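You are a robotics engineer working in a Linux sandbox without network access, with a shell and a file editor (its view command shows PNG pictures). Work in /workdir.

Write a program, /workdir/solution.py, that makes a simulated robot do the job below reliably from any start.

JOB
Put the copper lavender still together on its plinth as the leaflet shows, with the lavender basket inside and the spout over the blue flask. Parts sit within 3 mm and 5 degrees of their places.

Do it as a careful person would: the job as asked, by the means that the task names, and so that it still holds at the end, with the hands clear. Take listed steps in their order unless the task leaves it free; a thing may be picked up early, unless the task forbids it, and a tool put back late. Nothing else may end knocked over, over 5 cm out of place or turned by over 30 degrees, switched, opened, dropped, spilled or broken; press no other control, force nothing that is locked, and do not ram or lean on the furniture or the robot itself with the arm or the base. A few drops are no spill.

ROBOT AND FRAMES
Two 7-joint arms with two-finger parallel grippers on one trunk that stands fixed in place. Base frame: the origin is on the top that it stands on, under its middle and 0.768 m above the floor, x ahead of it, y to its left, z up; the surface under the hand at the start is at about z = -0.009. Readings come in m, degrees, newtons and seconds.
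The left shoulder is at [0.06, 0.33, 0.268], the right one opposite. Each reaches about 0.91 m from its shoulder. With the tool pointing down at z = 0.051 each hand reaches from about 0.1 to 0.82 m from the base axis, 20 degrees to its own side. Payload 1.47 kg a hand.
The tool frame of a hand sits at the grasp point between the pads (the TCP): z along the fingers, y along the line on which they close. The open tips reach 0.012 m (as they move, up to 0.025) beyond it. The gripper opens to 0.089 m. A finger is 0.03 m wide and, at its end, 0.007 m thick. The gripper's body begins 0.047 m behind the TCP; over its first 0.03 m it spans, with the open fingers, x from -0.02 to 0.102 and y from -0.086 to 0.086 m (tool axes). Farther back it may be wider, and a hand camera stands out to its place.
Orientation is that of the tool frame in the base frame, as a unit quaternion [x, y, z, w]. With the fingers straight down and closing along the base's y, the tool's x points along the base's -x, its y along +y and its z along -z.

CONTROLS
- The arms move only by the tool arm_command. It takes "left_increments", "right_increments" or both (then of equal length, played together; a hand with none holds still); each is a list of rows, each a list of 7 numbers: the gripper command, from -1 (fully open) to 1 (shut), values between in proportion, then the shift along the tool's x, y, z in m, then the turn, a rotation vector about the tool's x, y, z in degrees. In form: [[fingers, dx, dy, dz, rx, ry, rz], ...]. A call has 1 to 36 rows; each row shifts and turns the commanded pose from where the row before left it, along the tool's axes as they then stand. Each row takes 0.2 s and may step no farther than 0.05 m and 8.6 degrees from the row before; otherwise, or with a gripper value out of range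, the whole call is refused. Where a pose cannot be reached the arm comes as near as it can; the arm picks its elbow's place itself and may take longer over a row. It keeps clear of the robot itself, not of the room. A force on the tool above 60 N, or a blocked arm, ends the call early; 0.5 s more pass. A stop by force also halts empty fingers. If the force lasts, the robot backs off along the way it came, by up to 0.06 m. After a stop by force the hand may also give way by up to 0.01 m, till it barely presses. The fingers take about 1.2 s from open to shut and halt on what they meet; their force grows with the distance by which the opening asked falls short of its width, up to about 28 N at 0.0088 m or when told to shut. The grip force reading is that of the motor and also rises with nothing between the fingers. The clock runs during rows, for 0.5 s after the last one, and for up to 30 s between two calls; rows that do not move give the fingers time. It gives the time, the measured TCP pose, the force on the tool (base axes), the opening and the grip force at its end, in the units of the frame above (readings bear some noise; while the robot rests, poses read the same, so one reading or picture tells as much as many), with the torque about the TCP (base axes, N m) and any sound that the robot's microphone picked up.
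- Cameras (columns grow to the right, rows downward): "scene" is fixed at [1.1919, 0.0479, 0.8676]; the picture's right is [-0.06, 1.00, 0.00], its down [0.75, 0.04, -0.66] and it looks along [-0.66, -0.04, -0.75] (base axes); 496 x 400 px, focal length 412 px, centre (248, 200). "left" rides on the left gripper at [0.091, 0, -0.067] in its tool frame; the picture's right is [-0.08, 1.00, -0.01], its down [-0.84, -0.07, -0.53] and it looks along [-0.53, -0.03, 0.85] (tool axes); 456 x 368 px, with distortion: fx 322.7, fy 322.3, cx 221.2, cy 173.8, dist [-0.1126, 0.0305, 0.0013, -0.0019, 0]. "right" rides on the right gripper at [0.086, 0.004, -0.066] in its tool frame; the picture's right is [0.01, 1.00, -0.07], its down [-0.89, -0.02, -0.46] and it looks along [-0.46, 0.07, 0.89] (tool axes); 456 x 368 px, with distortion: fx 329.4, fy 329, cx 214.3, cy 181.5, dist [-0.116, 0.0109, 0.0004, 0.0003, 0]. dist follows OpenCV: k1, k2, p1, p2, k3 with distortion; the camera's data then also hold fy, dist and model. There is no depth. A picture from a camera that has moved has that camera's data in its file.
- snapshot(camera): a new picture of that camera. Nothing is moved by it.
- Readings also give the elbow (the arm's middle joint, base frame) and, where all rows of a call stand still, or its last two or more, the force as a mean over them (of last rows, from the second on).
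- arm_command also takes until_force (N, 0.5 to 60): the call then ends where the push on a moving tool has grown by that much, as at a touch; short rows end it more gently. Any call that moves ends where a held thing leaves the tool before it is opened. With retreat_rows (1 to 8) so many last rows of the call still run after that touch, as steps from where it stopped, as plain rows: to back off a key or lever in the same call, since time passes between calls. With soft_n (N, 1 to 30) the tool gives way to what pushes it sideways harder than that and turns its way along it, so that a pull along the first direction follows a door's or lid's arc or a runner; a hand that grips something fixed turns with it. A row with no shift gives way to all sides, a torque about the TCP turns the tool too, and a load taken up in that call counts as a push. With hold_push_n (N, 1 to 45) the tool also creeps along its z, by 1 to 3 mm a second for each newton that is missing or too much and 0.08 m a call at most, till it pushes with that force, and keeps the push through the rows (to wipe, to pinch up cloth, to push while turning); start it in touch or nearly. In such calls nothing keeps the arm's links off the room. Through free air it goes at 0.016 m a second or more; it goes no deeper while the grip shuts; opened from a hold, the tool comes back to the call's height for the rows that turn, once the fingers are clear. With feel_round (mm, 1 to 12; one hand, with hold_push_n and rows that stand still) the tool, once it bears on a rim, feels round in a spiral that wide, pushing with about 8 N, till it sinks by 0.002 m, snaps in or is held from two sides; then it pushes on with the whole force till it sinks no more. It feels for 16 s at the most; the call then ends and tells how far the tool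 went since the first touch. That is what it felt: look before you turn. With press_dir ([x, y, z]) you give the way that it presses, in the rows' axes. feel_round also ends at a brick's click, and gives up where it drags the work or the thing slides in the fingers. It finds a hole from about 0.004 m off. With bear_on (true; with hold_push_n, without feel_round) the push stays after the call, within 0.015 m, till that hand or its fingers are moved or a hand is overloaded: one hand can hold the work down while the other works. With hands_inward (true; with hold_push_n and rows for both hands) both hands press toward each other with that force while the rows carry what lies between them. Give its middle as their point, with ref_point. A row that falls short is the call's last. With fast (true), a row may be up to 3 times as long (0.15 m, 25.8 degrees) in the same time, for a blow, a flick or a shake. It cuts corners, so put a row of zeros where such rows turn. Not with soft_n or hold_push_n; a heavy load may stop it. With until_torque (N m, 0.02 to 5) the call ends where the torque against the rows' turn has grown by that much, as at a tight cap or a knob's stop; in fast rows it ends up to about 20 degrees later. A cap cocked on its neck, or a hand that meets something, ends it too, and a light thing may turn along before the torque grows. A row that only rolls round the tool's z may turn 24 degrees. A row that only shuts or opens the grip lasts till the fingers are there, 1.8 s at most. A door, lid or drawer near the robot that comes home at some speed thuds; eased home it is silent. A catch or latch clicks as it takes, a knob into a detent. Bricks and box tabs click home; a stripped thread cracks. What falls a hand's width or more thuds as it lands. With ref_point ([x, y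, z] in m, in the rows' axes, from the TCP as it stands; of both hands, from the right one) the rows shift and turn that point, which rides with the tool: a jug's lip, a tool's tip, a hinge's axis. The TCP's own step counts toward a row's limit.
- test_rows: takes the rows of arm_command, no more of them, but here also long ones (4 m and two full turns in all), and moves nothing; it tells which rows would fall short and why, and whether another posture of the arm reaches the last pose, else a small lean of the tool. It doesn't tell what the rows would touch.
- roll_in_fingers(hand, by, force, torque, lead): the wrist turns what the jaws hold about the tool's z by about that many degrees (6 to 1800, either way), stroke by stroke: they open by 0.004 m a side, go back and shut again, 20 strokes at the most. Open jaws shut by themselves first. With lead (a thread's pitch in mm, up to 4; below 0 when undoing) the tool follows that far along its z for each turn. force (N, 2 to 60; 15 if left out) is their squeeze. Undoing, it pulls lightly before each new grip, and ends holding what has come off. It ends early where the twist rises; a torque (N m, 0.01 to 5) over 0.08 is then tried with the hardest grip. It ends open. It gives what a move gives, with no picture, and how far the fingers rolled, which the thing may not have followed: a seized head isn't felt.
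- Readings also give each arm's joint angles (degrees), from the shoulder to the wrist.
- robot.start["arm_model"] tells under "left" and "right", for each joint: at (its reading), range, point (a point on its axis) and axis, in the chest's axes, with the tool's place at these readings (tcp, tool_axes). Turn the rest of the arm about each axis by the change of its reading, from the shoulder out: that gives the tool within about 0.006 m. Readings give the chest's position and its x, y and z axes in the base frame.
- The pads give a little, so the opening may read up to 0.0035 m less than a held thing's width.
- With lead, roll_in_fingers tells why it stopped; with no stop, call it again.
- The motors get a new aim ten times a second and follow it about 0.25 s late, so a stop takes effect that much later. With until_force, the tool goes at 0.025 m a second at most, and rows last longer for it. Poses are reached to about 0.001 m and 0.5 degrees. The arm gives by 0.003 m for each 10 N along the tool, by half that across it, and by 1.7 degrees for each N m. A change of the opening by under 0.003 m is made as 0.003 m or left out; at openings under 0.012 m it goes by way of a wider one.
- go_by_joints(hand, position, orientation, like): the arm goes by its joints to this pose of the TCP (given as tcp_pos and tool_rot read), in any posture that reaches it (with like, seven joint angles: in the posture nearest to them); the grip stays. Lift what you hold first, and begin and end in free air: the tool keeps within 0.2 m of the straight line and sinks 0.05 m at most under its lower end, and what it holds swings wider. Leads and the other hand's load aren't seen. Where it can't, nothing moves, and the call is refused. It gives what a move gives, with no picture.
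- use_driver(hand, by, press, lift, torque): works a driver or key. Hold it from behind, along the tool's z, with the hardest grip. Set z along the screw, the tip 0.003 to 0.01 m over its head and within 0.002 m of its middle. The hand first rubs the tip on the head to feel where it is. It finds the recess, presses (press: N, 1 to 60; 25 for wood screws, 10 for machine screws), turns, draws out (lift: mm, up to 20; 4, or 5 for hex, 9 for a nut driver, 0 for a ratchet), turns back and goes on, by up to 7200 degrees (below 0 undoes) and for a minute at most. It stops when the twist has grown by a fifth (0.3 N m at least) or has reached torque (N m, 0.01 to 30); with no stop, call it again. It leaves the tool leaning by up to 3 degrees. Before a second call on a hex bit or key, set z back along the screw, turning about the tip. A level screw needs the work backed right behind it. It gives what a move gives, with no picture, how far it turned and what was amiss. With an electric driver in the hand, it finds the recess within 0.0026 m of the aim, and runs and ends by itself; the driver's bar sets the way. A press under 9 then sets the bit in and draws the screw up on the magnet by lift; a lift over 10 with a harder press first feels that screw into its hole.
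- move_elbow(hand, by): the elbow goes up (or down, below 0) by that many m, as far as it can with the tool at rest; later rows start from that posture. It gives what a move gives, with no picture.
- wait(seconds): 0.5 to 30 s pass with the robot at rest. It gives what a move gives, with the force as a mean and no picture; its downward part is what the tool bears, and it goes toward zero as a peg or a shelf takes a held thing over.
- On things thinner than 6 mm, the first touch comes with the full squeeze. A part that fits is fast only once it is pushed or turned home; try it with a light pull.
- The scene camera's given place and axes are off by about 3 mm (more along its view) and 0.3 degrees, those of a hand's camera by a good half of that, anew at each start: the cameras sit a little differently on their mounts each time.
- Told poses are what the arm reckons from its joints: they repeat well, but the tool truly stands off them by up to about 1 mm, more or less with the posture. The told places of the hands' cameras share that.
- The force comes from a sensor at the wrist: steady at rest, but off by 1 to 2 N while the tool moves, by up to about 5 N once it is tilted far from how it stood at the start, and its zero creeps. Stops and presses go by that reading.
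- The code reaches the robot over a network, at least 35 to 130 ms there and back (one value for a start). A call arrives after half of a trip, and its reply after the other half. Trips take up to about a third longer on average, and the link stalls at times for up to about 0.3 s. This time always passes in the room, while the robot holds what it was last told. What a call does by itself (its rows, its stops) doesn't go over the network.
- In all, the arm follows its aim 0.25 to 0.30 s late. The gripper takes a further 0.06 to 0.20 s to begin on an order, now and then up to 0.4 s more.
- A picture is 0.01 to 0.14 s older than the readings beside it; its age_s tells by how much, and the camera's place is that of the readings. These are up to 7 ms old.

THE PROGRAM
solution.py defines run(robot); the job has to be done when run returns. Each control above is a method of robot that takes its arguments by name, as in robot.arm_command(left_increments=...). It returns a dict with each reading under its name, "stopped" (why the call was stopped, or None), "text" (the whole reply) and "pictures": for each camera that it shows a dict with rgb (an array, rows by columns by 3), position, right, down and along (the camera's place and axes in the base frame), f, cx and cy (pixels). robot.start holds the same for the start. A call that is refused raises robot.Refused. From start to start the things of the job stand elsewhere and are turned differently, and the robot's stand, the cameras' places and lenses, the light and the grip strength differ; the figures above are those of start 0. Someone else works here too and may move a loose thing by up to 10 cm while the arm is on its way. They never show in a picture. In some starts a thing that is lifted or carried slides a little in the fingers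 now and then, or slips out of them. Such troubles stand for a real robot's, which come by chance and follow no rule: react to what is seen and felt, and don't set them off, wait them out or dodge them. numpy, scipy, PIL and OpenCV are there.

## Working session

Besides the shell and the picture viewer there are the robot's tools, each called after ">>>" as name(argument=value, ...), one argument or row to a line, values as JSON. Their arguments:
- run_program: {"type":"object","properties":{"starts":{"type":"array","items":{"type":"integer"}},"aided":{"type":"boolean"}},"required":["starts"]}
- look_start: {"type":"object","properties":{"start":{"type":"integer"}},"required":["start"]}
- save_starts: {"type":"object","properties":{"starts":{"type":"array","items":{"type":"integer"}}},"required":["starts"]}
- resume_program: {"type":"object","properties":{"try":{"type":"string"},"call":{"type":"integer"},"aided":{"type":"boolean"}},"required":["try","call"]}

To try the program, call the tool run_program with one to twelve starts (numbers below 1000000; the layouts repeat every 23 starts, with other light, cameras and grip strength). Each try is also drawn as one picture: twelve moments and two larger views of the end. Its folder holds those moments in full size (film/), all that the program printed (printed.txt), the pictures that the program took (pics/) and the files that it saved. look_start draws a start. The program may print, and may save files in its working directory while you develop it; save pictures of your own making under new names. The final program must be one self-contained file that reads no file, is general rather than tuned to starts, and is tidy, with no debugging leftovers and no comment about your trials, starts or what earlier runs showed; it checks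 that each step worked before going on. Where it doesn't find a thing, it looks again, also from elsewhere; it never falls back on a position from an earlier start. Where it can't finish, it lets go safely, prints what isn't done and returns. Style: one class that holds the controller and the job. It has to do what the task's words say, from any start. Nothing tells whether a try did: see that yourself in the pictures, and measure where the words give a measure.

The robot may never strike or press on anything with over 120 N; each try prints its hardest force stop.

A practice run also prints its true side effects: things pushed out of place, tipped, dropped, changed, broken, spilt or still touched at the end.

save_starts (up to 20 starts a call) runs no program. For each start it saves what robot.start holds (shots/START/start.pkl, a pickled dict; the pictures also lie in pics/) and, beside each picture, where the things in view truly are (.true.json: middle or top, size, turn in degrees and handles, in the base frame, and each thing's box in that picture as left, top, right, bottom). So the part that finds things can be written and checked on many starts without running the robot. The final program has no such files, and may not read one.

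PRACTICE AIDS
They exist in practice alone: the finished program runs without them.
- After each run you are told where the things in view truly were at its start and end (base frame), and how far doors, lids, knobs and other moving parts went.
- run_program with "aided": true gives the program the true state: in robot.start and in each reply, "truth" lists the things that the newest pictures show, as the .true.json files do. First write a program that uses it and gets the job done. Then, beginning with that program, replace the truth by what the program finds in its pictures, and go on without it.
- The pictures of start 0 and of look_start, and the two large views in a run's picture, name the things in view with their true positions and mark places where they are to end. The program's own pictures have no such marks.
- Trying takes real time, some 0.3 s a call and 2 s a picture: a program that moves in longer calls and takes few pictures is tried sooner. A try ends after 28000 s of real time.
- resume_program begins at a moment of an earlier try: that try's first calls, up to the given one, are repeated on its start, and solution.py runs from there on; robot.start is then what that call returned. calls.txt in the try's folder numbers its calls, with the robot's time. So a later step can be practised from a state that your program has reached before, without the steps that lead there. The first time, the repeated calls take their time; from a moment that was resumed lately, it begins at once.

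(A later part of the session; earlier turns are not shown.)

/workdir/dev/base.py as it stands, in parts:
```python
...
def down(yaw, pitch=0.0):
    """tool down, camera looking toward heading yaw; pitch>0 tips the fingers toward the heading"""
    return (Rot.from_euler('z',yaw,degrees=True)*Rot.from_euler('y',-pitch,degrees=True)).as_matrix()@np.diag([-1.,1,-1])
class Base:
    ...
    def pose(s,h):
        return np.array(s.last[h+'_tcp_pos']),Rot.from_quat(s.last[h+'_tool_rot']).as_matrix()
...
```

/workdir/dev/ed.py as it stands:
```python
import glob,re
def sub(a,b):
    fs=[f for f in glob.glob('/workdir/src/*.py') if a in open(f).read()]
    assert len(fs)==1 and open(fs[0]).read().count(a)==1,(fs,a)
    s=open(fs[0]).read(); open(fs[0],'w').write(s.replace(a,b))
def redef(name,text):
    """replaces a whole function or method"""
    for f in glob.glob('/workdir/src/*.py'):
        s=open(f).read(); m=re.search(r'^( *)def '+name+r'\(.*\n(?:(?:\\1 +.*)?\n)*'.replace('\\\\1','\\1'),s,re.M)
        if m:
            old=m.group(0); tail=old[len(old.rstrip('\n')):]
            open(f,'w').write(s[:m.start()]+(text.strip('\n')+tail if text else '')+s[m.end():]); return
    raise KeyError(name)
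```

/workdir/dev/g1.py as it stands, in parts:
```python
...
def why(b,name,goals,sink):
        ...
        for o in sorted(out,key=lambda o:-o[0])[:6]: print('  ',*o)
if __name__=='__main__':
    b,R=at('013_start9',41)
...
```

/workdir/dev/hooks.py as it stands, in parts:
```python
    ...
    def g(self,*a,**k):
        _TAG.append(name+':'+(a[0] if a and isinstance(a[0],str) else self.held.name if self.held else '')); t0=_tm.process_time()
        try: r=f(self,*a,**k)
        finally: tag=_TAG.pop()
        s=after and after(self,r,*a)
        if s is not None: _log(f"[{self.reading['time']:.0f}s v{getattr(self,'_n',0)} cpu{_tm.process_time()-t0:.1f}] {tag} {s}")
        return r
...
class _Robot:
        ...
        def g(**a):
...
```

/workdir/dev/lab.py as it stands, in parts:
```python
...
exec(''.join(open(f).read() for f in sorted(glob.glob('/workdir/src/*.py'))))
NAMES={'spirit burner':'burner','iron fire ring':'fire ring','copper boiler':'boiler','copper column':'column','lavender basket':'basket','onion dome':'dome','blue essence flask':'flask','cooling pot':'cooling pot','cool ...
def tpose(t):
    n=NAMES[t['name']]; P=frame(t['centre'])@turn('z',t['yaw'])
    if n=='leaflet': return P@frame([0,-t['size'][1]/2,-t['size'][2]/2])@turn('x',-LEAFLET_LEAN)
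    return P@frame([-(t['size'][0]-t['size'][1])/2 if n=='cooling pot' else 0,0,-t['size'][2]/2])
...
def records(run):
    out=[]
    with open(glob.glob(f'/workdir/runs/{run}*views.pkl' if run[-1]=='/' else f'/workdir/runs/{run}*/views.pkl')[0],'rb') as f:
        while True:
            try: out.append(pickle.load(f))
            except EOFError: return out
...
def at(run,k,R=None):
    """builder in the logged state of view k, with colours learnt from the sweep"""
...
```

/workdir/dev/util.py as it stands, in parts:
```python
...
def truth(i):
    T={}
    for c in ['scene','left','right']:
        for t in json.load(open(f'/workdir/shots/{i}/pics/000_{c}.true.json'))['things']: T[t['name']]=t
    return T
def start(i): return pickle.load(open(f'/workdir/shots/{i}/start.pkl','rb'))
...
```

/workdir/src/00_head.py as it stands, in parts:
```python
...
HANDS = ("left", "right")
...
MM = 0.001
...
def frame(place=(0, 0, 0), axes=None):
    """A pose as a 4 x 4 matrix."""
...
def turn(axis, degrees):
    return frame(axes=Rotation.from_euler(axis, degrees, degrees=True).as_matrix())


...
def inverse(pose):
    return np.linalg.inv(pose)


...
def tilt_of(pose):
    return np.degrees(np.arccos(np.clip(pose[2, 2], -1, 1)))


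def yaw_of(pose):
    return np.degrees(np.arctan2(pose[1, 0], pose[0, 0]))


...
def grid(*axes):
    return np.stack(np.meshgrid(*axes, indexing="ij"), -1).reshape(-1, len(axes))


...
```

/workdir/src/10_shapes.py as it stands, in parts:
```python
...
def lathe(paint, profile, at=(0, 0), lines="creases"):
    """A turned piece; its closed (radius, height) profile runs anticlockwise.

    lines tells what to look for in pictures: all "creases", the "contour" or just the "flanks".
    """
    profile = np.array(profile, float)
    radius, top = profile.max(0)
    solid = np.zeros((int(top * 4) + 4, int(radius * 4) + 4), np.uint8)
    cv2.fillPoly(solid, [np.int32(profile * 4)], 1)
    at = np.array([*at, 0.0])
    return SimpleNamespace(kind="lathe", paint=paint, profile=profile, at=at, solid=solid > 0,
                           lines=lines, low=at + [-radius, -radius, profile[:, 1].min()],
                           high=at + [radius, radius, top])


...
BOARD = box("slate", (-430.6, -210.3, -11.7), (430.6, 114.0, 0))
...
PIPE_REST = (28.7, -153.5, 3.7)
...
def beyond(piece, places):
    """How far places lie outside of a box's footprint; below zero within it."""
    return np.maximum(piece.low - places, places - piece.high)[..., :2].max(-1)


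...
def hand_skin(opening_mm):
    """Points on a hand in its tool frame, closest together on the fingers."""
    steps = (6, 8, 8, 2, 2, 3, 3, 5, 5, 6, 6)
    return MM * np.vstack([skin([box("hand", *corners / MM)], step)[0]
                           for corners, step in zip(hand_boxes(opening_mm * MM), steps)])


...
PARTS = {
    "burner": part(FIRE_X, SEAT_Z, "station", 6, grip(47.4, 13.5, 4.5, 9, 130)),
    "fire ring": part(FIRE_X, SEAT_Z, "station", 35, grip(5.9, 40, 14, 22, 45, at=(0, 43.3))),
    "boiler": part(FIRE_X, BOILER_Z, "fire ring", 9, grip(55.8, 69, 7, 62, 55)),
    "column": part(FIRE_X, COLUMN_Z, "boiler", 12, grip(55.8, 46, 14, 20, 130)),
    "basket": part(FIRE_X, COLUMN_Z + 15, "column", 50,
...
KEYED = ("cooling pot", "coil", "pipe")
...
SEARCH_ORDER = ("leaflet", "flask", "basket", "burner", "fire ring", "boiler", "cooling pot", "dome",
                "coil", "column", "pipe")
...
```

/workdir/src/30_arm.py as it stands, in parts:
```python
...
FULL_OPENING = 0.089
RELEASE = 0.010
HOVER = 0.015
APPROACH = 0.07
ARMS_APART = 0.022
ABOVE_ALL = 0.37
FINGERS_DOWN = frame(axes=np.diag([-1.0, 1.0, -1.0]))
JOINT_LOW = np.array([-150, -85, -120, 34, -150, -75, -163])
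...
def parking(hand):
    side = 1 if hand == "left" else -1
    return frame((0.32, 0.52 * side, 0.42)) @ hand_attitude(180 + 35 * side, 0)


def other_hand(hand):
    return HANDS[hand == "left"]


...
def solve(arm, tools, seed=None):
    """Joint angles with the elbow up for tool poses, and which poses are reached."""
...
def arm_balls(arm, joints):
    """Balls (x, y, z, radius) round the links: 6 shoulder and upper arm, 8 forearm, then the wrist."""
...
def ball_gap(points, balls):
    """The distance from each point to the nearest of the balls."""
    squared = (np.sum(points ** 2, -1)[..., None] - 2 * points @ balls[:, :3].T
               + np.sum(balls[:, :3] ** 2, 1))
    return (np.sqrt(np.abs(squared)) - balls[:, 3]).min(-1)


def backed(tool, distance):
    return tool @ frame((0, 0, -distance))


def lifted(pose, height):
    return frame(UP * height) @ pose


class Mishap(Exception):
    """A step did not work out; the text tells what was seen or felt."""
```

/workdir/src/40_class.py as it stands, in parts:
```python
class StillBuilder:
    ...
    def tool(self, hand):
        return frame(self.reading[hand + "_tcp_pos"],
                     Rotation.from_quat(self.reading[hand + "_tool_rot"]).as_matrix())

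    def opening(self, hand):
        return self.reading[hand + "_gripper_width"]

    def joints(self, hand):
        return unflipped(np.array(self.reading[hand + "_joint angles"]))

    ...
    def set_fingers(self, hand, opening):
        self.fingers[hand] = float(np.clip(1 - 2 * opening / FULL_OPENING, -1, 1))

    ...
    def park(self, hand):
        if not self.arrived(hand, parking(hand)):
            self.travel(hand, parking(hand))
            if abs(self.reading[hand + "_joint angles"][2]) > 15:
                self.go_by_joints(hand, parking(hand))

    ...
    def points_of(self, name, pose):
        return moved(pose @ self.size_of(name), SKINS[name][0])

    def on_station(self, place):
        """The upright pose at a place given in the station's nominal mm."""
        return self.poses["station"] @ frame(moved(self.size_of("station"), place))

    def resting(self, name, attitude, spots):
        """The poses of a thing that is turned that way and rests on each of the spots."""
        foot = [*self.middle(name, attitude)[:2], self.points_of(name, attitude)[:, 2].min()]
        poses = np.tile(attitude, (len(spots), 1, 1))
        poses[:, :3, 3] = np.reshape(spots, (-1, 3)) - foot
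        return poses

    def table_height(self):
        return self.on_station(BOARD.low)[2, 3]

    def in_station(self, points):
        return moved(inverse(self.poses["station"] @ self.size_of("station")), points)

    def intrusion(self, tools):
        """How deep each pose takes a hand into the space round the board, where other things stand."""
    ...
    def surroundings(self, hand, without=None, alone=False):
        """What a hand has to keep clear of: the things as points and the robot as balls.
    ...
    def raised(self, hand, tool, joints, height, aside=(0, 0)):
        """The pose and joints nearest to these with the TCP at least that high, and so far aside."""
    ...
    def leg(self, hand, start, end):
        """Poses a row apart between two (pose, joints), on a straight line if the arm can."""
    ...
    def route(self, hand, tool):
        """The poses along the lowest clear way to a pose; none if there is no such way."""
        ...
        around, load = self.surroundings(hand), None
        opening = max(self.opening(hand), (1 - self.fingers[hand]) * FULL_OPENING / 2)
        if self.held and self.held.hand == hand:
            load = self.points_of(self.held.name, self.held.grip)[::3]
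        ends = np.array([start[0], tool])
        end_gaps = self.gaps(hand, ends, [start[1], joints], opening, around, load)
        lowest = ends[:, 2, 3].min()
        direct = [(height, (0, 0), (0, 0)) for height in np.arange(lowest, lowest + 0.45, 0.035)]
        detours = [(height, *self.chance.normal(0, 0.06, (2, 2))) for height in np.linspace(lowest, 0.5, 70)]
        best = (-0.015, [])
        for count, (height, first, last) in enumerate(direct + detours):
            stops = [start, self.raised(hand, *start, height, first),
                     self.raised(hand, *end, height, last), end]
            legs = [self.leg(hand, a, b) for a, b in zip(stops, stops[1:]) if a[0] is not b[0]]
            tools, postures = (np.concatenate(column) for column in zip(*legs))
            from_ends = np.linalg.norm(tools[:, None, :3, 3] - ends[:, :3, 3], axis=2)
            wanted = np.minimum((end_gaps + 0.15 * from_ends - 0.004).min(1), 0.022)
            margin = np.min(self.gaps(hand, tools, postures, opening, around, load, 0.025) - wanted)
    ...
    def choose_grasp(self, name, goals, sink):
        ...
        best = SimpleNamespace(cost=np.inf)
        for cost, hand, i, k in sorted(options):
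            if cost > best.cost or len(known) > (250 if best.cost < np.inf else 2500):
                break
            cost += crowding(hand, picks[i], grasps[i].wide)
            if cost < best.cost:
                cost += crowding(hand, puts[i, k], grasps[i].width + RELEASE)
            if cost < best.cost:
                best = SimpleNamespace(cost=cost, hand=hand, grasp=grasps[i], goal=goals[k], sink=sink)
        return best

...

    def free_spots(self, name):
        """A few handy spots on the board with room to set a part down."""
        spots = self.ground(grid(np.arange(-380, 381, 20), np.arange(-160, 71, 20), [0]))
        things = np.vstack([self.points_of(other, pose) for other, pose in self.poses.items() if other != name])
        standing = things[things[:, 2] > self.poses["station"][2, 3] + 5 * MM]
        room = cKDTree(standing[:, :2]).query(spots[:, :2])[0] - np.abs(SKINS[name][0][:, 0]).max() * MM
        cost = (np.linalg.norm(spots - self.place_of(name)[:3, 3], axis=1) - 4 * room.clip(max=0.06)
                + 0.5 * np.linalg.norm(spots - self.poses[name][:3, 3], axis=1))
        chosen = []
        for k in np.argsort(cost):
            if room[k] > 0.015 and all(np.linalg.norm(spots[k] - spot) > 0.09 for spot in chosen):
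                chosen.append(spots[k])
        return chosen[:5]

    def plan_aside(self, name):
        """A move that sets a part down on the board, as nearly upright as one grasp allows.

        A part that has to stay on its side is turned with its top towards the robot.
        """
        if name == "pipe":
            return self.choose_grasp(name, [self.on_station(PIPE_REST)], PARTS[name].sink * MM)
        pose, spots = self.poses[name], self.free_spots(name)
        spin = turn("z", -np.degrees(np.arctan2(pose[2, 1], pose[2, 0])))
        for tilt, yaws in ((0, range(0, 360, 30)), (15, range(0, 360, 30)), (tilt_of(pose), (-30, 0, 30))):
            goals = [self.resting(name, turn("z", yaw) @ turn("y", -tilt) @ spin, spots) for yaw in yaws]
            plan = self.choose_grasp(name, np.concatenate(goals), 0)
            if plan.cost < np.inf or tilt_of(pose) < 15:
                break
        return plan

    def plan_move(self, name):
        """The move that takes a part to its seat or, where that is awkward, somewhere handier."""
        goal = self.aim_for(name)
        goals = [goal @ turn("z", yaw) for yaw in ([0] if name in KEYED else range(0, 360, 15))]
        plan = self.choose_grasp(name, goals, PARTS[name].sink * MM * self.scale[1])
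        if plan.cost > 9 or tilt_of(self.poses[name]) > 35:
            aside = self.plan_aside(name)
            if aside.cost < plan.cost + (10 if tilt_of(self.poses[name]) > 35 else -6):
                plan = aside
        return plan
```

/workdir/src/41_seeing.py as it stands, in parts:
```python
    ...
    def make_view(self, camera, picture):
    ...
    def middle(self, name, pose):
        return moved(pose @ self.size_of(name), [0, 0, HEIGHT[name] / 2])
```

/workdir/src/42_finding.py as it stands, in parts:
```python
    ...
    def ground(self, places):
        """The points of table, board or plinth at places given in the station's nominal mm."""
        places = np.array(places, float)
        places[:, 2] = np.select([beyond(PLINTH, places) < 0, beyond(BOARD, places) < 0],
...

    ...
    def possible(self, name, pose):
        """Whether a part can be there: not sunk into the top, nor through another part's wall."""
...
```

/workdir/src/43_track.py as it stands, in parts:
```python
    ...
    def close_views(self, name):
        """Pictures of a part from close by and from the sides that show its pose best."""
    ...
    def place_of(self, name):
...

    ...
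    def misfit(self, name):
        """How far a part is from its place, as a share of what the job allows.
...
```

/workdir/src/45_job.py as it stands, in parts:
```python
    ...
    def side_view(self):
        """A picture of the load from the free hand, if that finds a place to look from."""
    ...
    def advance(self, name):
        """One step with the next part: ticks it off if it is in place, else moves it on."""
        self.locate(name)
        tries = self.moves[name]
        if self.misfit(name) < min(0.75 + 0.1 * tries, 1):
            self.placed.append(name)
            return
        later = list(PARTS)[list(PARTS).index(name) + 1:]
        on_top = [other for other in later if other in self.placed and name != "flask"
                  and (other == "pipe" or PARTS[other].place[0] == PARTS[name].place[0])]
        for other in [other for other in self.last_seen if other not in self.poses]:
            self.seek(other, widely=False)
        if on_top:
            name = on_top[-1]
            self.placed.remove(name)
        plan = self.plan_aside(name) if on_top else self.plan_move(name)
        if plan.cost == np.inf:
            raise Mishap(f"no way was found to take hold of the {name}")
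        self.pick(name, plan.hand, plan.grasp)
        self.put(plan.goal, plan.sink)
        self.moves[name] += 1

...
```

```bash
cd /workdir/dev && cat > e2.py <<'E'
from ed import *
redef('free_spots','''
    def free_spots(self, name, away_from=None):
        """A few handy spots on the board with room to set a part down."""
        spots = self.ground(grid(np.arange(-380, 381, 20), np.arange(-160, 71, 20), [0]))
        things = np.vstack([self.points_of(other, pose) for other, pose in self.poses.items() if other != name])
        standing = things[things[:, 2] > self.poses["station"][2, 3] + 5 * MM]
        own = self.points_of(name, self.poses[name]) - self.middle(name, self.poses[name])
        room = cKDTree(standing[:, :2]).query(spots[:, :2])[0] - np.hypot(*own[:, :2].T).max()
        if away_from:
            room[np.linalg.norm(spots - self.poses[away_from][:3, 3], axis=1) < NEIGHBOURHOOD] = 0
        cost = (np.linalg.norm(spots - self.place_of(name)[:3, 3], axis=1) - 4 * room.clip(max=0.06)
                + 0.5 * np.linalg.norm(spots - self.poses[name][:3, 3], axis=1))
        chosen = []
        for k in np.argsort(cost):
            if room[k] > 0.015 and all(np.linalg.norm(spots[k] - spot) > 0.09 for spot in chosen):
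                chosen.append(spots[k])
        return chosen[:8]
''')
sub("def plan_aside(self, name):","def plan_aside(self, name, away_from=None):")
sub("self.poses[name], self.free_spots(name)","self.poses[name], self.free_spots(name, away_from)")
sub("ARMS_APART = 0.022\n","ARMS_APART = 0.022\nNEIGHBOURHOOD = 0.2\n")
sub('''                best = SimpleNamespace(cost=cost, hand=hand, grasp=grasps[i], goal=goals[k], sink=sink)''',
'''                best = SimpleNamespace(cost=cost, name=name, hand=hand, grasp=grasps[i], goal=goals[k],
                                       sink=sink)''')
sub('''    def plan_move(self, name):''','''    def plan_clearing(self, name):
        """A move that takes a loose neighbour away from a part that no hand can get at."""
        distances = {other: np.linalg.norm((pose - self.poses[name])[:2, 3]) for other, pose in self.poses.items()
                     if other in PARTS and other not in (name, "pipe", *self.placed)}
        for other in sorted(distances, key=distances.get):
            if distances[other] < NEIGHBOURHOOD and other in self.poses and self.inspect(other):
                plan = self.plan_aside(other, away_from=name in self.poses and name)
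                if plan.cost < np.inf:
                    return plan
        raise Mishap(f"no way was found to take hold of the {name}")

    def plan_move(self, name):''')
sub('''            raise Mishap(f"no way was found to take hold of the {name}")
        self.pick(name, plan.hand, plan.grasp)
        self.put(plan.goal, plan.sink)
        self.moves[name] += 1''','''            plan = self.plan_clearing(name)
        self.pick(plan.name, plan.hand, plan.grasp)
        self.put(plan.goal, plan.sink)
        self.moves[plan.name] += 1''')
E
python3 e2.py
cat > dry.py <<'E'
"""planning-only dry runs: python3 dry.py layouts|lying|shuffle from to"""
from lab import *
class Dry(StillBuilder):
    def setup(b,s):
        T={NAMES[k]:t for k,t in truth(s).items() if k in NAMES}
        b.reading=dict(b.reading); b.reading['stopped']=None; b.notes=[]; b.rows=0
        for h in HANDS: b.mounts[h]=inverse(b.tool(h))@b.make_view(h,b.reading['pictures'][h]).told
        b.poses={n:tpose(t) for n,t in T.items()}
        b.scale=np.array([T['station']['size'][0]/.316,T['station']['size'][2]/.0896])
        for n in PARTS:
            if n in b.poses and n!='pipe': b.poses[n][:3,3]=b.ground(b.in_station([b.poses[n][:3,3]]))[0]
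        b.poses['pipe']=b.on_station(PIPE_REST)
        for h in HANDS: b.jump(h,parking(h))
        return b
    def jump(b,h,t):
        b.reading[h+'_tcp_pos']=t[:3,3].copy(); b.reading[h+'_tool_rot']=Rotation.from_matrix(t[:3,:3]).as_quat()
        b.reading[h+'_joint angles']=solve(b.arms[h],[t])[0][0]
    def travel(b,h,t):
        r=b.route(h,t); b.rows+=len(r)
        if not len(r): b.notes.append(f'NOROUTE:{h}{np.int32(b.tool(h)[:3,3]*1000)}>{np.int32(t[:3,3]*1000)}')
        b.jump(h,t); b.rest(h)
    def rest(b,h): b.reading[h+'_gripper_width']=b.held.width if b.held and b.held.hand==h else (1-b.fingers[h])*FULL_OPENING/2
    def go_by_joints(b,*a): pass
    def snapshot(b,h): return SimpleNamespace(pose=b.tool(h)@b.mounts[h])
    def match(b,n,v,p,*a,**k): return SimpleNamespace(pose=p)
    def inspect(b,n):
        V=b.close_views(n); d=[np.linalg.norm(v.pose[:3,3]-b.middle(n,b.poses[n])) for v in V]
        if min(d)>0.26: b.notes.append(f'FAR:{n}{np.round(d,2)}')
        p=b.poses[n]
        if n not in KEYED: b.poses[n]=p@turn("z", np.degrees(np.arctan2(p[2, 1], p[2, 0])))
        return True
    def pick(b,n,h,g):
        b.park(other_hand(h)); b.set_fingers(h,g.wide); p=b.poses[n]; b.travel(h,backed(p@g.tool,APPROACH)); b.set_fingers(h,0)
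        b.held=SimpleNamespace(name=n,hand=h,width=g.width,grip=inverse(g.tool)); b.rest(h); b.jump(h,lifted(p@g.tool,0.033))
    def put(b,goal,sink):
        H=b.held; h=H.hand; b.travel(h,lifted(goal,sink+HOVER)@inverse(H.grip))
        b.poses[H.name]=b.tool(h)@H.grip
        if H.name=='pipe' and not b.side_view(): b.notes.append('NOSIDE')
        b.poses[H.name]=goal; b.held=None; b.set_fingers(h,H.width+RELEASE); b.rest(h); b.jump(h,backed(goal@inverse(H.grip),.05))
        if b.misfit(H.name)>1: b.notes.append(f'aside:{H.name}/{tilt_of(goal):.0f}')
        if 1<tilt_of(goal)<20: b.poses[H.name]=b.resting(H.name,turn('z',yaw_of(goal)),b.ground(b.in_station([b.middle(H.name,goal)])))[0]
    def plan_move(b,n):
        p=super().plan_move(n)
        if p.cost>9: b.notes.append(f'{n}:{p.cost:.0f}')
        return p
    def do(b,n):
        for k in range(7):
            if n in b.placed: return True
            try: b.advance(n)
            except Mishap as m: b.notes.append('MISHAP '+str(m)); break
        b.notes.append('FAIL:'+n); b.poses[n]=b.place_of(n); b.placed.append(n)
def dry(s): return Dry(SimpleNamespace(start=start(s))).setup(s)
def drop(b,n,rng,tilt,spread=0.05):
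    """puts a part somewhere between its start and its place"""
    things=np.vstack([b.points_of(o,p) for o,p in b.poses.items() if o!=n]); tree=cKDTree(things[things[:,2]>b.poses['station'][2,3]+.003][:,:2])
    for _ in range(999):
        u=rng.random()**2; c=b.poses[n][:3,3]*(1-u)+u*b.place_of(n)[:3,3]+rng.normal(0,spread,3)
        if beyond(BOARD,b.in_station([c]))[0]>40: continue
        P=b.resting(n,turn('z',rng.uniform(0,360))@(turn('x',rng.choice([-90,90])) if n=='pipe' else turn('y',tilt)@turn('z',rng.uniform(70,290))),b.ground(b.in_station([c])))[0]
        q=b.points_of(n,P)
        if tree.query(q[:,:2])[0].min()>.003 and ball_gap(q,b.trunk).min()>0 and b.possible(n,P): return P
LIE={'burner':(180,110),'fire ring':(90,),'boiler':(90,115),'column':(85,),'basket':(90,115),'dome':(60,118),'flask':(90,),'cooling pot':(89,),'coil':(90,107),'pipe':(90,)}
if __name__=='__main__':
    mode=sys.argv[1]
    for s in range(int(sys.argv[2]),int(sys.argv[3])):
        t0=time.time(); rng=np.random.default_rng(s)
        if mode=='lying':
            b=dry(s%23); names=sys.argv[4].split(',') if len(sys.argv)>4 else list(PARTS); n=names[s%len(names)]
            if n not in b.poses: continue
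            for o in list(PARTS)[:list(PARTS).index(n)]: b.poses[o]=b.place_of(o); b.placed.append(o)
            b.poses[n]=P=drop(b,n,rng,rng.choice(LIE[n])); b.do(n); print(s,n,np.int32(P[:3,3]*1000),P[:3,2].round(1),*b.notes,f'{time.time()-t0:.0f}s',flush=True)
            continue
        b=dry(s%23); miss=[n for n in SEARCH_ORDER if n not in b.poses]
        if mode=='shuffle':
            ns=[n for n in PARTS if n in b.poses and n!='pipe']; P0=dict(b.poses)
            for _ in range(200):
                for n,m in zip(ns,rng.permutation(ns)): b.poses[n]=frame(P0[m][:3,3])@turn('z',rng.uniform(0,360))
                pts={n:b.points_of(n,b.poses[n]) for n in b.poses}; pts['station']=pts['station'][pts['station'][:,2]>b.poses['station'][2,3]+.003]
                if all(cKDTree(np.vstack([q[::2] for o,q in pts.items() if o!=n])).query(pts[n][::2],distance_upper_bound=.02)[0].min()>.015 and ball_gap(pts[n],b.trunk).min()>0.005 for n in ns): break
            else: b.poses=P0; miss.append('unshuffled')
        for n in PARTS:
            if n in b.poses: b.do(n)
            else: b.poses[n]=b.place_of(n); b.placed.append(n)
        print(s,miss,b.rows,*b.notes,f'{time.time()-t0:.0f}s',flush=True)
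E
export OMP_NUM_THREADS=1 OPENBLAS_NUM_THREADS=1; (timeout 560 python3 dry.py layouts 0 12 > /tmp/a.txt 2>&1 &  timeout 560 python3 dry.py layouts 12 23 > /tmp/b.txt 2>&1; wait); cat /tmp/a.txt /tmp/b.txt
```

```text
0 [] 1009 27s
1 [] 1056 23s
2 [] 1040 33s
3 [] 975 29s
4 [] 1012 34s
5 [] 1020 36s
6 [] 942 NOROUTE:left[ 106 -195   97]>[463  93 174] 34s
7 [] 946 23s
8 [] 963 FAR:cooling pot[0.32 0.32 0.32] 29s
9 [] 1153 column:inf aside:cooling pot/0 FAR:column[0.32 0.32] 42s
10 [] 1087 23s
11 [] 1039 FAR:flask[0.32 0.32] 19s
12 [] 1082 18s
13 [] 953 NOROUTE:left[ 143 -236  102]>[463  54 177] 25s
14 [] 978 21s
15 [] 1064 24s
16 [] 1134 cooling pot:13 NOROUTE:left[  21 -129   94]>[641 424  76] aside:cooling pot/0 39s
17 [] 1138 25s
18 [] 958 18s
19 [] 1021 21s
20 [] 1100 21s
21 [] 1254 aside:cooling pot/0 50s
22 [] 1046 22s
```

```bash
cd /workdir/dev && cat > g2.py <<'E'
from dry import *
from g1 import why
def parts(b,hand,tools,J,opening,ar,load):
    pts=np.vstack([hand_skin(round(opening/MM)),load])@tools[:,:3,:3].transpose(0,2,1)+tools[:,None,:3,3]
    L=arm_balls(b.arms[hand],J); lg=ar.tree.query(L[...,:3])[0]-L[...,3]
    return np.c_[ar.tree.query(pts,distance_upper_bound=.04)[0].min(1).clip(0,.04),pts[...,2].min(1)-b.table_height(),ball_gap(pts[:,::5],ar.balls).min(1)/2,lg[:,:4].min(1)+.03,lg[:,4:].min(1)/2,(ball_gap(L[...,:3],ar.balls)-L[...,3])[:,8:].min(1)/2]*1000
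old=Dry.travel
def travel(b,h,t):
    if not len(b.route(h,t)):
        J=solve(b.arms[h],[t]); print('reached',J[1],J[0].round(),b.joints(h).round())
        s,e=(b.tool(h),b.joints(h)),(t,J[0][0])
        stops=[s,b.raised(h,*s,.3),b.raised(h,*e,.3),e]
        for a,c in zip(stops,stops[1:]):
            T,Q=b.leg(h,a,c); print(np.c_[T[:,:3,3]*1000,Q,parts(b,h,T,Q,b.opening(h),b.surroundings(h),b.points_of(b.held.name,b.held.grip)[::3]),b.intrusion(T)*1000].round().astype(int)[::2])
    old(b,h,t)
Dry.travel=travel
for s in (6,13):
    b=dry(s); n='cooling pot'
    for o in list(PARTS)[:list(PARTS).index(n)]: b.poses[o]=b.place_of(o); b.placed.append(o)
    b.do(n)
b=dry(9); why(b,'column',None,0)
E
python3 g2.py
```

```text
reached [ True] [[ 32.  38.  -0.  74.  -3. 108.  -4.]] [ 62.  18.  13. 125.  60.  39.  62.]
[[ 107 -195  127   62   14   13  125   58   43   64   40   74    1  159   44   16    0]
 [ 107 -195  185   61    8   11  123   54   49   71   40  131   -8  160   57   18    0]
 [ 107 -195  242   61    3   10  120   50   55   78   40  189  -22  160   77   19    0]
 [ 107 -195  300   62   -1    9  115   45   61   86   40  247  -24  159   98   28    0]]
[[ 129 -177  300   59   -1    8  114   42   66   79   40  246  -13  160   90   39    0]
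 [ 174 -141  300   54    0    6  111   37   75   66   40  243   12  162   78   61    0]
 [ 218 -105  300   50    2    5  107   30   83   54   40  241   38  164   70   83    0]
 [ 263  -69  300   46    5    4  101   24   91   42   29  240   65  166   67  104    0]
 [ 307  -33  300   43    9    3   94   18   98   31    2  240   90  168   67  125    0]
 [ 352    4  300   40   15    2   86   11  106   20    1  241  113  171   70  130    0]
 [ 396   40  300   37   22    1   76    5  114   10    1  243  138  165   78  134    0]
 [ 441   76  300   34   32    0   62    0  123    0   40  245  163  156   90  138    0]]
[[463  94 275  32  37  -1  59  -3 124  -5  40 222 176 152  90 138   0]
 [463  94 225  32  36  -1  68  -3 115  -5  40 172 175 152  77 137   0]
 [463  94 174  32  38   0  74  -3 108  -4  18 121 176 151  64 136   0]]
reached [ True] [[ 38.  43.  -1.  66.  -5. 111.  -9.]] [ 57.  20.  24. 124.  74.  15.  75.]
[[ 144 -237  131   57   16   24  125   72   18   78   40   73    0   90   47   12    0]
 [ 144 -237  187   57    9   21  125   64   24   87   40  128   -9   90   58   14    0]
 [ 144 -237  244   59    3   18  123   54   30   99   40  185  -33   89   75   15    0]
 [ 144 -237  300   60   -1   16  119   43   37  113   40  243  -34   88   95   24    0]]
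[[ 160 -220  300   58   -2   14  119   41   43  104   40  241  -22   89   88   34    0]
 [ 194 -187  300   54   -2   11  116   37   54   87   40  237    2   92   77   54    0]
 [ 228 -153  300   50   -1    9  112   32   65   73   38  235   26   96   71   72    0]
 [ 262 -119  300   48    2    7  106   26   74   59   28  234   49   98   68   90    0]
 [ 295  -86  300   45    5    6  100   19   84   46   17  234   71  100   68  106    0]
 [ 329  -52  300   44   10    4   92   13   93   33    1  234   91  102   68  122    0]
 [ 363  -18  300   42   16    3   84    7  102   21    1  235  107  102   70  131    0]
 [ 397   15  300   41   23    1   74    2  112    8    2  237  126   94   72  135    0]
 [ 430   49  300   39   32    0   61   -4  122   -4   40  240  147   84   73  138    0]]
[[451  63 276  38  38  -1  57  -6 124 -11  40 218 157  78  66 139   0]
 [457  59 227  38  40  -1  63  -6 117 -10  26 169 158  77  63 138   0]
 [464  54 178  38  43  -1  66  -5 111  -9  16 120 160  74  54 138   0]]
left 744 reach 453 451 414
   1.5142632995017098 True [-0.54 -0.35 -0.77] [ 0.64  0.42 -0.64] [  2.  25.  11. 107.  31.  13.] [ 58.  35.  16. 107.  49.  41.  65.]
   1.4550157965075292 True [-0.64 -0.42 -0.64] [ 0.54  0.35 -0.77] [  1.   3.  12. 104.  25.  25.] [ 53.  37.  18. 106.  59.  46.  53.]
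   1.196914853635286 True [-0.61 -0.2  -0.77] [ 0.73  0.24 -0.64] [  1.  25.   6. 105.  28.  13.] [60. 40. 12. 96. 41. 55. 60.]
   1.06389853997968 True [-0.76 -0.04 -0.64] [ 0.64  0.03 -0.77] [ 1.  3.  2. 94. 20. 27.] [58. 52. 11. 78. 39. 76. 51.]
   0.9602879174974324 True [-0.64 -0.03 -0.77] [ 0.76  0.04 -0.64] [  1.  25.   1. 101.  27.  11.] [62. 46.  9. 83. 34. 68. 54.]
   0.9165355997273981 True [-0.73 -0.24 -0.64] [ 0.61  0.2  -0.77] [  1.   3.   7. 100.  20.  27.] [55. 44. 14. 94. 48. 61. 53.]
right 744 reach 171 168 168
   1.5142632995017098 True [-0.54 -0.35 -0.77] [ 0.64  0.42 -0.64] [  2.  25.  11. 167.  31.  34.] [ 36. -13.   0. 166.   2.  68.   2.]
   1.4550157965075292 True [-0.64 -0.42 -0.64] [ 0.54  0.35 -0.77] [  1.   3.  12. 167.  25.  52.] [ 36.  -1.   0. 158.   2.  73.   1.]
   1.06389853997968 True [-0.76 -0.04 -0.64] [ 0.64  0.03 -0.77] [  1.   3.   2. 160.  20.  45.] [ 16.  -3.   1. 161.  11.  72.   6.]
   0.9165355997273981 True [-0.73 -0.24 -0.64] [ 0.61  0.2  -0.77] [  1.   3.   7. 163.  20.  50.] [ 26.  -2.   1. 159.   7.  72.   3.]
   0.7412226448923585 True [-0.35 -0.68 -0.64] [ 0.29  0.57 -0.77] [  1.   3.   7. 177.  31.  50.] [ 55.  -1.  -0. 159.  -7.  72.  -3.]
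   0.7176259482470354 True [-0.43 -0.48 -0.77] [ 0.51  0.57 -0.64] [  1.  25.  12. 171.  36.  34.] [ 45. -13.  -0. 166.  -2.  68.  -2.]
```

```bash
cd /workdir/dev && cat > e3.py <<'E'
from ed import *
sub('''        detours = [(height, *self.chance.normal(0, 0.06, (2, 2))) for height in np.linspace(lowest, 0.5, 70)]
''','''        detours = [(height, *self.chance.normal(-ends[:, :2, 2] * self.chance.uniform(0, 0.25, (2, 1)), 0.05))
                   for height in np.linspace(lowest, 0.5, 70)]
''')
E
python3 e3.py; export OMP_NUM_THREADS=1 OPENBLAS_NUM_THREADS=1; for s in 6 13 16; do python3 dry.py layouts $s $((s+1)); done; (timeout 450 python3 dry.py lying 0 30 > /tmp/a.txt 2>&1 &  timeout 450 python3 dry.py lying 30 60 > /tmp/b.txt 2>&1; wait); cat /tmp/a.txt /tmp/b.txt | sort -k2,2 | cut -c1-200
```

```text
6 [] 973 27s
13 [] 946 NOROUTE:left[ 143 -236  102]>[463  54 177] 26s
16 [] 1133 cooling pot:13 NOROUTE:left[  21 -129   94]>[641 424  76] aside:cooling pot/0 35s
14 basket [652  71  28] [ 0.7 -0.7  0. ] basket:17 aside:basket/0 12s
34 basket [656 220  30] [-0.2 -1.   0. ] basket:16 aside:basket/0 17s
4 basket [711 210  40] [-0.6  0.6 -0.4] basket:11 aside:basket/115 basket:10 aside:basket/115 basket:10 aside:basket/115 basket:10 aside:basket/115 basket:13 aside:basket/15 FAIL:basket 124s
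44 basket [680 334  36] [ 0.6 -0.7 -0.4] basket:21 aside:basket/15 18s
12 boiler [426 361  67] [-0.9 -0.2 -0.4] boiler:inf aside:coil/0 boiler:inf MISHAP no way was found to take hold of the boiler FAIL:boiler 26s
2 boiler [594 267  65] [ 0.5  0.7 -0.4] boiler:inf aside:coil/0 boiler:inf aside:basket/0 boiler:inf MISHAP no way was found to take hold of the boiler FAIL:boiler 9s
32 boiler [515 253  71] [ 0.9 -0.2 -0.4] boiler:inf aside:basket/0 boiler:inf aside:basket/0 boiler:inf aside:basket/0 boiler:inf aside:basket/0 boiler:inf aside:basket/0 boiler:inf aside:basket/0 boi
42 boiler [685 355  59] [ 1.  -0.2  0. ] boiler:inf aside:coil/0 boiler:inf aside:basket/0 boiler:inf MISHAP no way was found to take hold of the boiler FAIL:boiler 8s
0 burner [496 -82  31] [ 0.9  0.  -0.3] burner:10 aside:burner/110 burner:13 aside:burner/15 42s
10 burner [506  -5  38] [ 0.6  0.8 -0.3] burner:inf aside:flask/0 burner:inf MISHAP no way was found to take hold of the burner FAIL:burner 37s
30 burner [676  78  36] [-0. -0. -1.] burner:inf aside:basket/0 burner:inf aside:coil/0 burner:19 aside:burner/180 burner:19 aside:burner/180 burner:19 aside:burner/180 burner:19 aside:burner/180 burn
40 burner [619 -17  29] [-0.6 -0.7 -0.3] burner:inf aside:flask/0 burner:inf MISHAP no way was found to take hold of the burner FAIL:burner 57s
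50 burner [521 -80  36] [-0.6 -0.7 -0.3] burner:inf MISHAP no way was found to take hold of the burner FAIL:burner 24s
38 coil [610 162  41] [1.  0.2 0. ] coil:10 aside:coil/0 5s
48 coil [572 299  35] [ 0.7 -0.8  0. ] aside:coil/0 7s
8 coil [584 313  57] [-0.   1.  -0.3] coil:12 aside:coil/0 7s
13 column [164 -83  37] [0.9 0.5 0.1] column:9 aside:column/0 12s
3 column [ 492 -149   33] [-0.9  0.4  0.1] column:12 aside:column/0 13s
33 column [ 261 -233   37] [-0.8 -0.5  0.1] column:14 aside:column/85 30s
43 column [ 584 -560   32] [-0.4  0.9  0.1] aside:column/0 8s
37 cooling pot [ 501 -438   41] [-0.4  0.9  0. ] aside:cooling pot/15 17s
47 cooling pot [ 260 -194   42] [ 0. -1.  0.] aside:cooling pot/0 6s
7 cooling pot [ 257 -263   38] [-0.3  0.9  0. ] aside:cooling pot/0 14s
35 dome [ 654 -301   25] [0.9 0.  0.5] dome:9 aside:dome/0 5s
45 dome [ 578 -291   55] [ 0.2 -0.9 -0.5] dome:11 aside:dome/0 6s
5 dome [ 286 -177   55] [ 0.8  0.3 -0.5] dome:15 aside:dome/0 9s
1 fire ring [ 229 -117   53] [0.7 0.7 0. ] aside:fire ring/0 10s
11 fire ring [ 418 -373   53] [-0.7  0.7  0. ] aside:fire ring/0 9s
31 fire ring [291 -16  57] [-0.8 -0.5  0. ] fire ring:inf aside:dome/0 fire ring:inf MISHAP no way was found to take hold of the fire ring FAIL:fire ring 50s
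41 fire ring [ 296 -510   42] [-0.1 -1.   0. ] aside:fire ring/0 8s
51 fire ring [ 349 -146   55] [0.2 1.  0. ] fire ring:11 aside:fire ring/0 15s
36 flask [659  -4  29] [-0.4 -0.9  0. ] flask:inf MISHAP no way was found to take hold of the flask FAIL:flask 20s
46 flask [581   0  22] [-0.1 -1.   0. ] flask:inf MISHAP no way was found to take hold of the flask FAIL:flask 28s
6 flask [ 359 -246   25] [1.  0.3 0. ] flask:10 aside:flask/0 10s
39 pipe [461  66  10] [ 0.5 -0.9  0. ] pipe:inf MISHAP no way was found to take hold of the pipe FAIL:pipe 1s
49 pipe [656 -53  12] [-0.8  0.6  0. ] pipe:19 2s
9 pipe [578  -9  13] [-1.  -0.3  0. ] pipe:inf MISHAP no way was found to take hold of the pipe FAIL:pipe 1s
```

```bash
cd /workdir && ls runs | tr '\n' ' '; echo; grep -l "left the tool\|slipped" runs/*/*.txt; for f in runs/01[0-3]*/log.txt; do echo $f $(grep -c see_held $f) $(grep -c slipped $f); done; grep -B3 "left the tool" runs/013_start3/replies.txt | cut -c1-420
```

```text
002_start1 004_start8 005_start15 006_start15 007_start12 008_start12 009_start1 009_start10 009_start3 009_start6 009_start7 009_start9 010_start0 010_start1 010_start12 010_start15 011_start0 012_start0 012_start1 012_start11 012_start14 012_start15 012_start8 013_start11 013_start13 013_start17 013_start2 013_start21 013_start3 013_start5 013_start9 
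runs/006_start15/printed.txt
runs/010_start12/log.txt
runs/010_start12/printed.txt
runs/010_start15/log.txt
runs/010_start15/printed.txt
runs/013_start3/log.txt
runs/013_start3/printed.txt
runs/013_start3/replies.txt
runs/010_start0/log.txt 25 0
runs/010_start1/log.txt 0 0
runs/010_start12/log.txt 26 2
runs/010_start15/log.txt 7 1
runs/012_start0/log.txt 22 0
runs/012_start1/log.txt 21 0
runs/012_start11/log.txt 0 0
runs/012_start14/log.txt 19 0
runs/012_start15/log.txt 27 0
runs/012_start8/log.txt 34 0
runs/013_start11/log.txt 12 0
runs/013_start13/log.txt 23 0
runs/013_start17/log.txt 24 0
runs/013_start2/log.txt 21 0
runs/013_start21/log.txt 23 0
runs/013_start3/log.txt 22 1
runs/013_start5/log.txt 26 0
runs/013_start9/log.txt 6 0
339 arm_command [2] ['pick:cooling pot', 'send:left'] ['left_increments'] stopped=None "time: 537.9\nleft_tcp_pos: [0.1737, -0.234, 0.0646]\nleft_tool_rot: [0.954, 0.15, -0.258, 0.043]\nleft_contact_force: [0.1, 0.3, -0.1]\nleft_mean force: [0.0, 0.43, 0.01]\nleft_moment: [-0.05, -0.02, 0.02]\nleft_gripper_width: 0.0729\nleft_gripper_force: 26.7\nleft_joint angles: [-86.4, -38.2, 149.4, 99.1, 56.4, 64.2, 52.2]\nleft_
340 arm_command [4] ['pick:cooling pot', 'send:left'] ['left_increments'] stopped=None "time: 539.3\nleft_tcp_pos: [0.1738, -0.2341, 0.0951]\nleft_tool_rot: [0.954, 0.15, -0.257, 0.043]\nleft_contact_force: [0.2, 0.0, -2.4]\nleft_moment: [-0.03, 0.05, -0.02]\nleft_gripper_width: 0.0729\nleft_gripper_force: 26.6\nleft_joint angles: [-85.0, -35.4, 147.4, 98.8, 54.4, 66.7, 54.6]\nleft_elbow: [0.0699, 0.123, 0.481]\nrigh
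341 arm_command [2] ['pick:cooling pot', 'see_held:cooling pot', 'send:left'] ['left_increments'] stopped=None "time: 540.3\nleft_tcp_pos: [0.1736, -0.2341, 0.0948]\nleft_tool_rot: [0.954, 0.15, -0.258, 0.043]\nleft_contact_force: [0.1, 0.1, -2.5]\nleft_mean force: [0.11, 0.13, -2.38]\nleft_moment: [-0.05, 0.05, 0.0]\nleft_gripper_width: 0.0729\nleft_gripper_force: 27.0\nleft_joint angles: [-85.0, -35.4, 147.4, 98.8,
343 arm_command [34] ['put:cooling pot', 'send:left'] ['left_increments'] stopped=stopped in row 5 (left hand): the held thing left the tool; the commanded pose is now the measured one "time: 547.3\nleft_tcp_pos: [0.213, -0.1992, 0.2037]\nleft_tool_rot: [0.941, 0.149, -0.295, 0.073]\nleft_contact_force: [0.1, 0.4, -0.5]\nleft_moment: [-0.07, 0.04, 0.02]\nleft_gripper_width: 0.0076\nleft_gripper_force: 1.5\nleft_joint
```

```bash
cd /workdir && grep -B3 -A3 "slipped" runs/010_start12/log.txt runs/010_start15/log.txt | cut -c1-230; grep -B2 -A1 "left the tool" runs/006_start15/printed.txt | cut -c1-250; grep -n "arm_command" runs/013_start3/calls.txt | sed -n '265,272p' | cut -c1-200; cd dev; python3 - <<'E'
from lab import *
import re
# slides: truth-based grip changes between first and later see_held
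for run in ['010_start0','010_start12','012_start0','012_start1','012_start8','012_start14','012_start15','013_start2','013_start3','013_start5','013_start11','013_start13','013_start17','013_start21']:
    out=[]
    for r in records(run+'/'):
        h=r['held']
        if h and r['tag'].startswith('see_held') and h['name'] in r['truth']:
            t=r['truth'][h['name']]; out.append((h['name'],round((r['reading'][h['hand']+'_tcp_pos'][2]-t['centre'][2])*1000),t['tilt']))
    ch=[(a,c[1:]) for a,c in zip(out,out[1:]) if a[0]==c[0] and (abs(a[1]-c[1])>1.5 or abs(a[2]-c[2])>2)]
    print(run,ch)
E
```

```text
runs/010_start12/log.txt-[122s v17 cpu0.6] inspect:burner err [ 0.5 -0.8  1.7] tilt 0.0/0 at [651 188   7] tilt 0.0 q 0.75/1
runs/010_start12/log.txt-[122s v17 cpu2.4] choose_grasp:burner goals 24 cost 5.5 left lean 0 w 47.2 grip [-0.   0.  31.5]
runs/010_start12/log.txt-[151s v19 cpu0.1] see_held:burner err [-0.4  0.5  0.6] tilt 0.6/0 grip [-0.9 -0.  32.4] [15.  -0.6  0.2] w 47.2 q [62. 57.]
runs/010_start12/log.txt:   MISHAP ['', 'work:', 'put:burner'] the burner slipped out of the fingers
runs/010_start12/log.txt-[165s v21 cpu1.9] seek:burner err [ 0.4 -0.   1.2] tilt 0.5/0 at [634 192   6] tilt 0.5 q 0.63/17
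runs/010_start12/log.txt-[176s v23 cpu0.7] inspect:burner err [ 0.3 -0.6  1.7] tilt 0.0/0 at [634 192   7] tilt 0.0 q 0.66/1
runs/010_start12/log.txt-[176s v23 cpu2.4] choose_grasp:burner goals 24 cost 4.5 left lean 0 w 47.2 grip [-0.   0.  31.5]
--
runs/010_start12/log.txt-[611s v73 cpu1.2] inspect:cooling pot err [ 0.4 -0.6  1.7] tilt 0.0/0 dyaw -0.0 at [ 501 -433    7] tilt 0.0 q 0.71/1
runs/010_start12/log.txt-[611s v73 cpu0.3] choose_grasp:cooling pot goals 1 cost 0.0 right lean 0 w 72.2 grip [ 0.  -0.  55.9]
runs/010_start12/log.txt-[626s v75 cpu0.6] see_held:cooling pot err [ 2.3 -1.1 23.4] tilt 0.3/0 dyaw -0.0 grip [ 0.  -0.  55.9] [-180.    0.   -0.] w 72.4 q [68. 15. 16. 17. 12. 22. 18.]
runs/010_start12/log.txt:   MISHAP ['', 'work:', 'put:cooling pot'] the cooling pot slipped out of the fingers
runs/010_start12/log.txt-[653s v80 cpu2.0] inspect:column err [ 0.8 -0.2  6.9] tilt 0.6/0 off [ 1.1 -1.   5.2] tilt 0.6 yaw 1.3 misfit 1.79 q 0.64/22
runs/010_start12/log.txt-[653s v80 cpu3.8] check_still: ['burner', 'fire ring', 'boiler', 'basket', 'dome', 'flask'] [49. 68.] q 0.68/2
runs/010_start12/log.txt-[662s v82 cpu0.5] inspect:column err [-1.2 -0.5  5.4] tilt 3.0/0 off [ 0.5 -0.6  3.8] tilt 2.9 yaw -94.2 misfit 1.30 q 0.46/1
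--
runs/010_start15/log.txt-[282s v38 cpu0.7] inspect:column err [1.4 1.  0.1] tilt 0.0/0 at [ 289 -409    9] tilt 0.0 q 0.70/1
runs/010_start15/log.txt-[282s v38 cpu0.5] choose_grasp:column goals 24 cost 1.3 left lean 20 w 57.0 grip [-15.9  -0.   51.1]
runs/010_start15/log.txt-[300s v40 cpu0.3] see_held:column err [ 0.3 -0.   0.1] tilt 0.2/0 grip [-15.5   0.2  51.5] [-75.  -20.    0.1] w 56.8 q [61. 50. 42. 31. 33. 35.  7.]
runs/010_start15/log.txt:   MISHAP ['', 'work:', 'put:column'] the column slipped out of the fingers
runs/010_start15/log.txt-[325s v45 cpu2.3] inspect:fire ring err [-149.8   29.3  -15. ] tilt 117.4/0 at [218 -15  51] tilt 117.4 q 0.45/22
runs/010_start15/log.txt-[325s v45 cpu3.4] check_still: ['burner', 'boiler'] [65.] q 0.65/1
runs/010_start15/log.txt-[334s v47 cpu2.5] inspect:fire ring  LOST q 0.27/20
REFUSED it found no way there; nothing moved
lavender basket grip (0.0136, 28.1) [-0.1, 0.5, -0.2]
STOP stopped in row 9 (left hand): the held thing left the tool; the commanded pose is now the measured one [-0.1, 0.6, 0.1]
left err [ -0.4   1.8 -17.5] [-0.2  0.1 -0. ] [] 323.1 [1.6, 63.2, 34.4, 28.9, -32.5, 73.4, 7.3]
375:375 604.2 s arm_command
377:377 612.3 s arm_command
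379:379 614.8 s arm_command
382:382 618.5 s arm_command
383:383 619.3 s arm_command
384:384 620.1 s arm_command
385:385 620.9 s arm_command
386:386 621.7 s arm_command
010_start0 [(('fire ring', 21, 12), (24, 0)), (('flask', 14, 20), (14, 1)), (('cooling pot', 23, 0), (7, 0))]
010_start12 [(('burner', 17, 0), (15, 0)), (('cooling pot', 24, 15), (22, 1)), (('pipe', 50, 0), (49, 3))]
012_start0 [(('fire ring', 33, 13), (25, 0)), (('flask', 12, 20), (13, 1))]
012_start1 []
012_start8 []
012_start14 [(('burner', 22, 18), (21, 1))]
012_start15 [(('cooling pot', 21, 0), (21, 3)), (('cooling pot', 21, 3), (22, 0)), (('cooling pot', 22, 0), (20, 2))]
013_start2 [(('fire ring', 25, 0), (23, 0))]
013_start3 [(('boiler', 45, 0), (50, 1)), (('coil', 66, 0), (79, 1))]
013_start5 [(('boiler', 48, 12), (50, 1))]
013_start11 [(('fire ring', 23, 0), (25, 0))]
013_start13 []
013_start17 [(('boiler', 47, 10), (48, 1)), (('pipe', 50, 0), (49, 3))]
013_start21 [(('cooling pot', 21, 1), (23, 0))]
```

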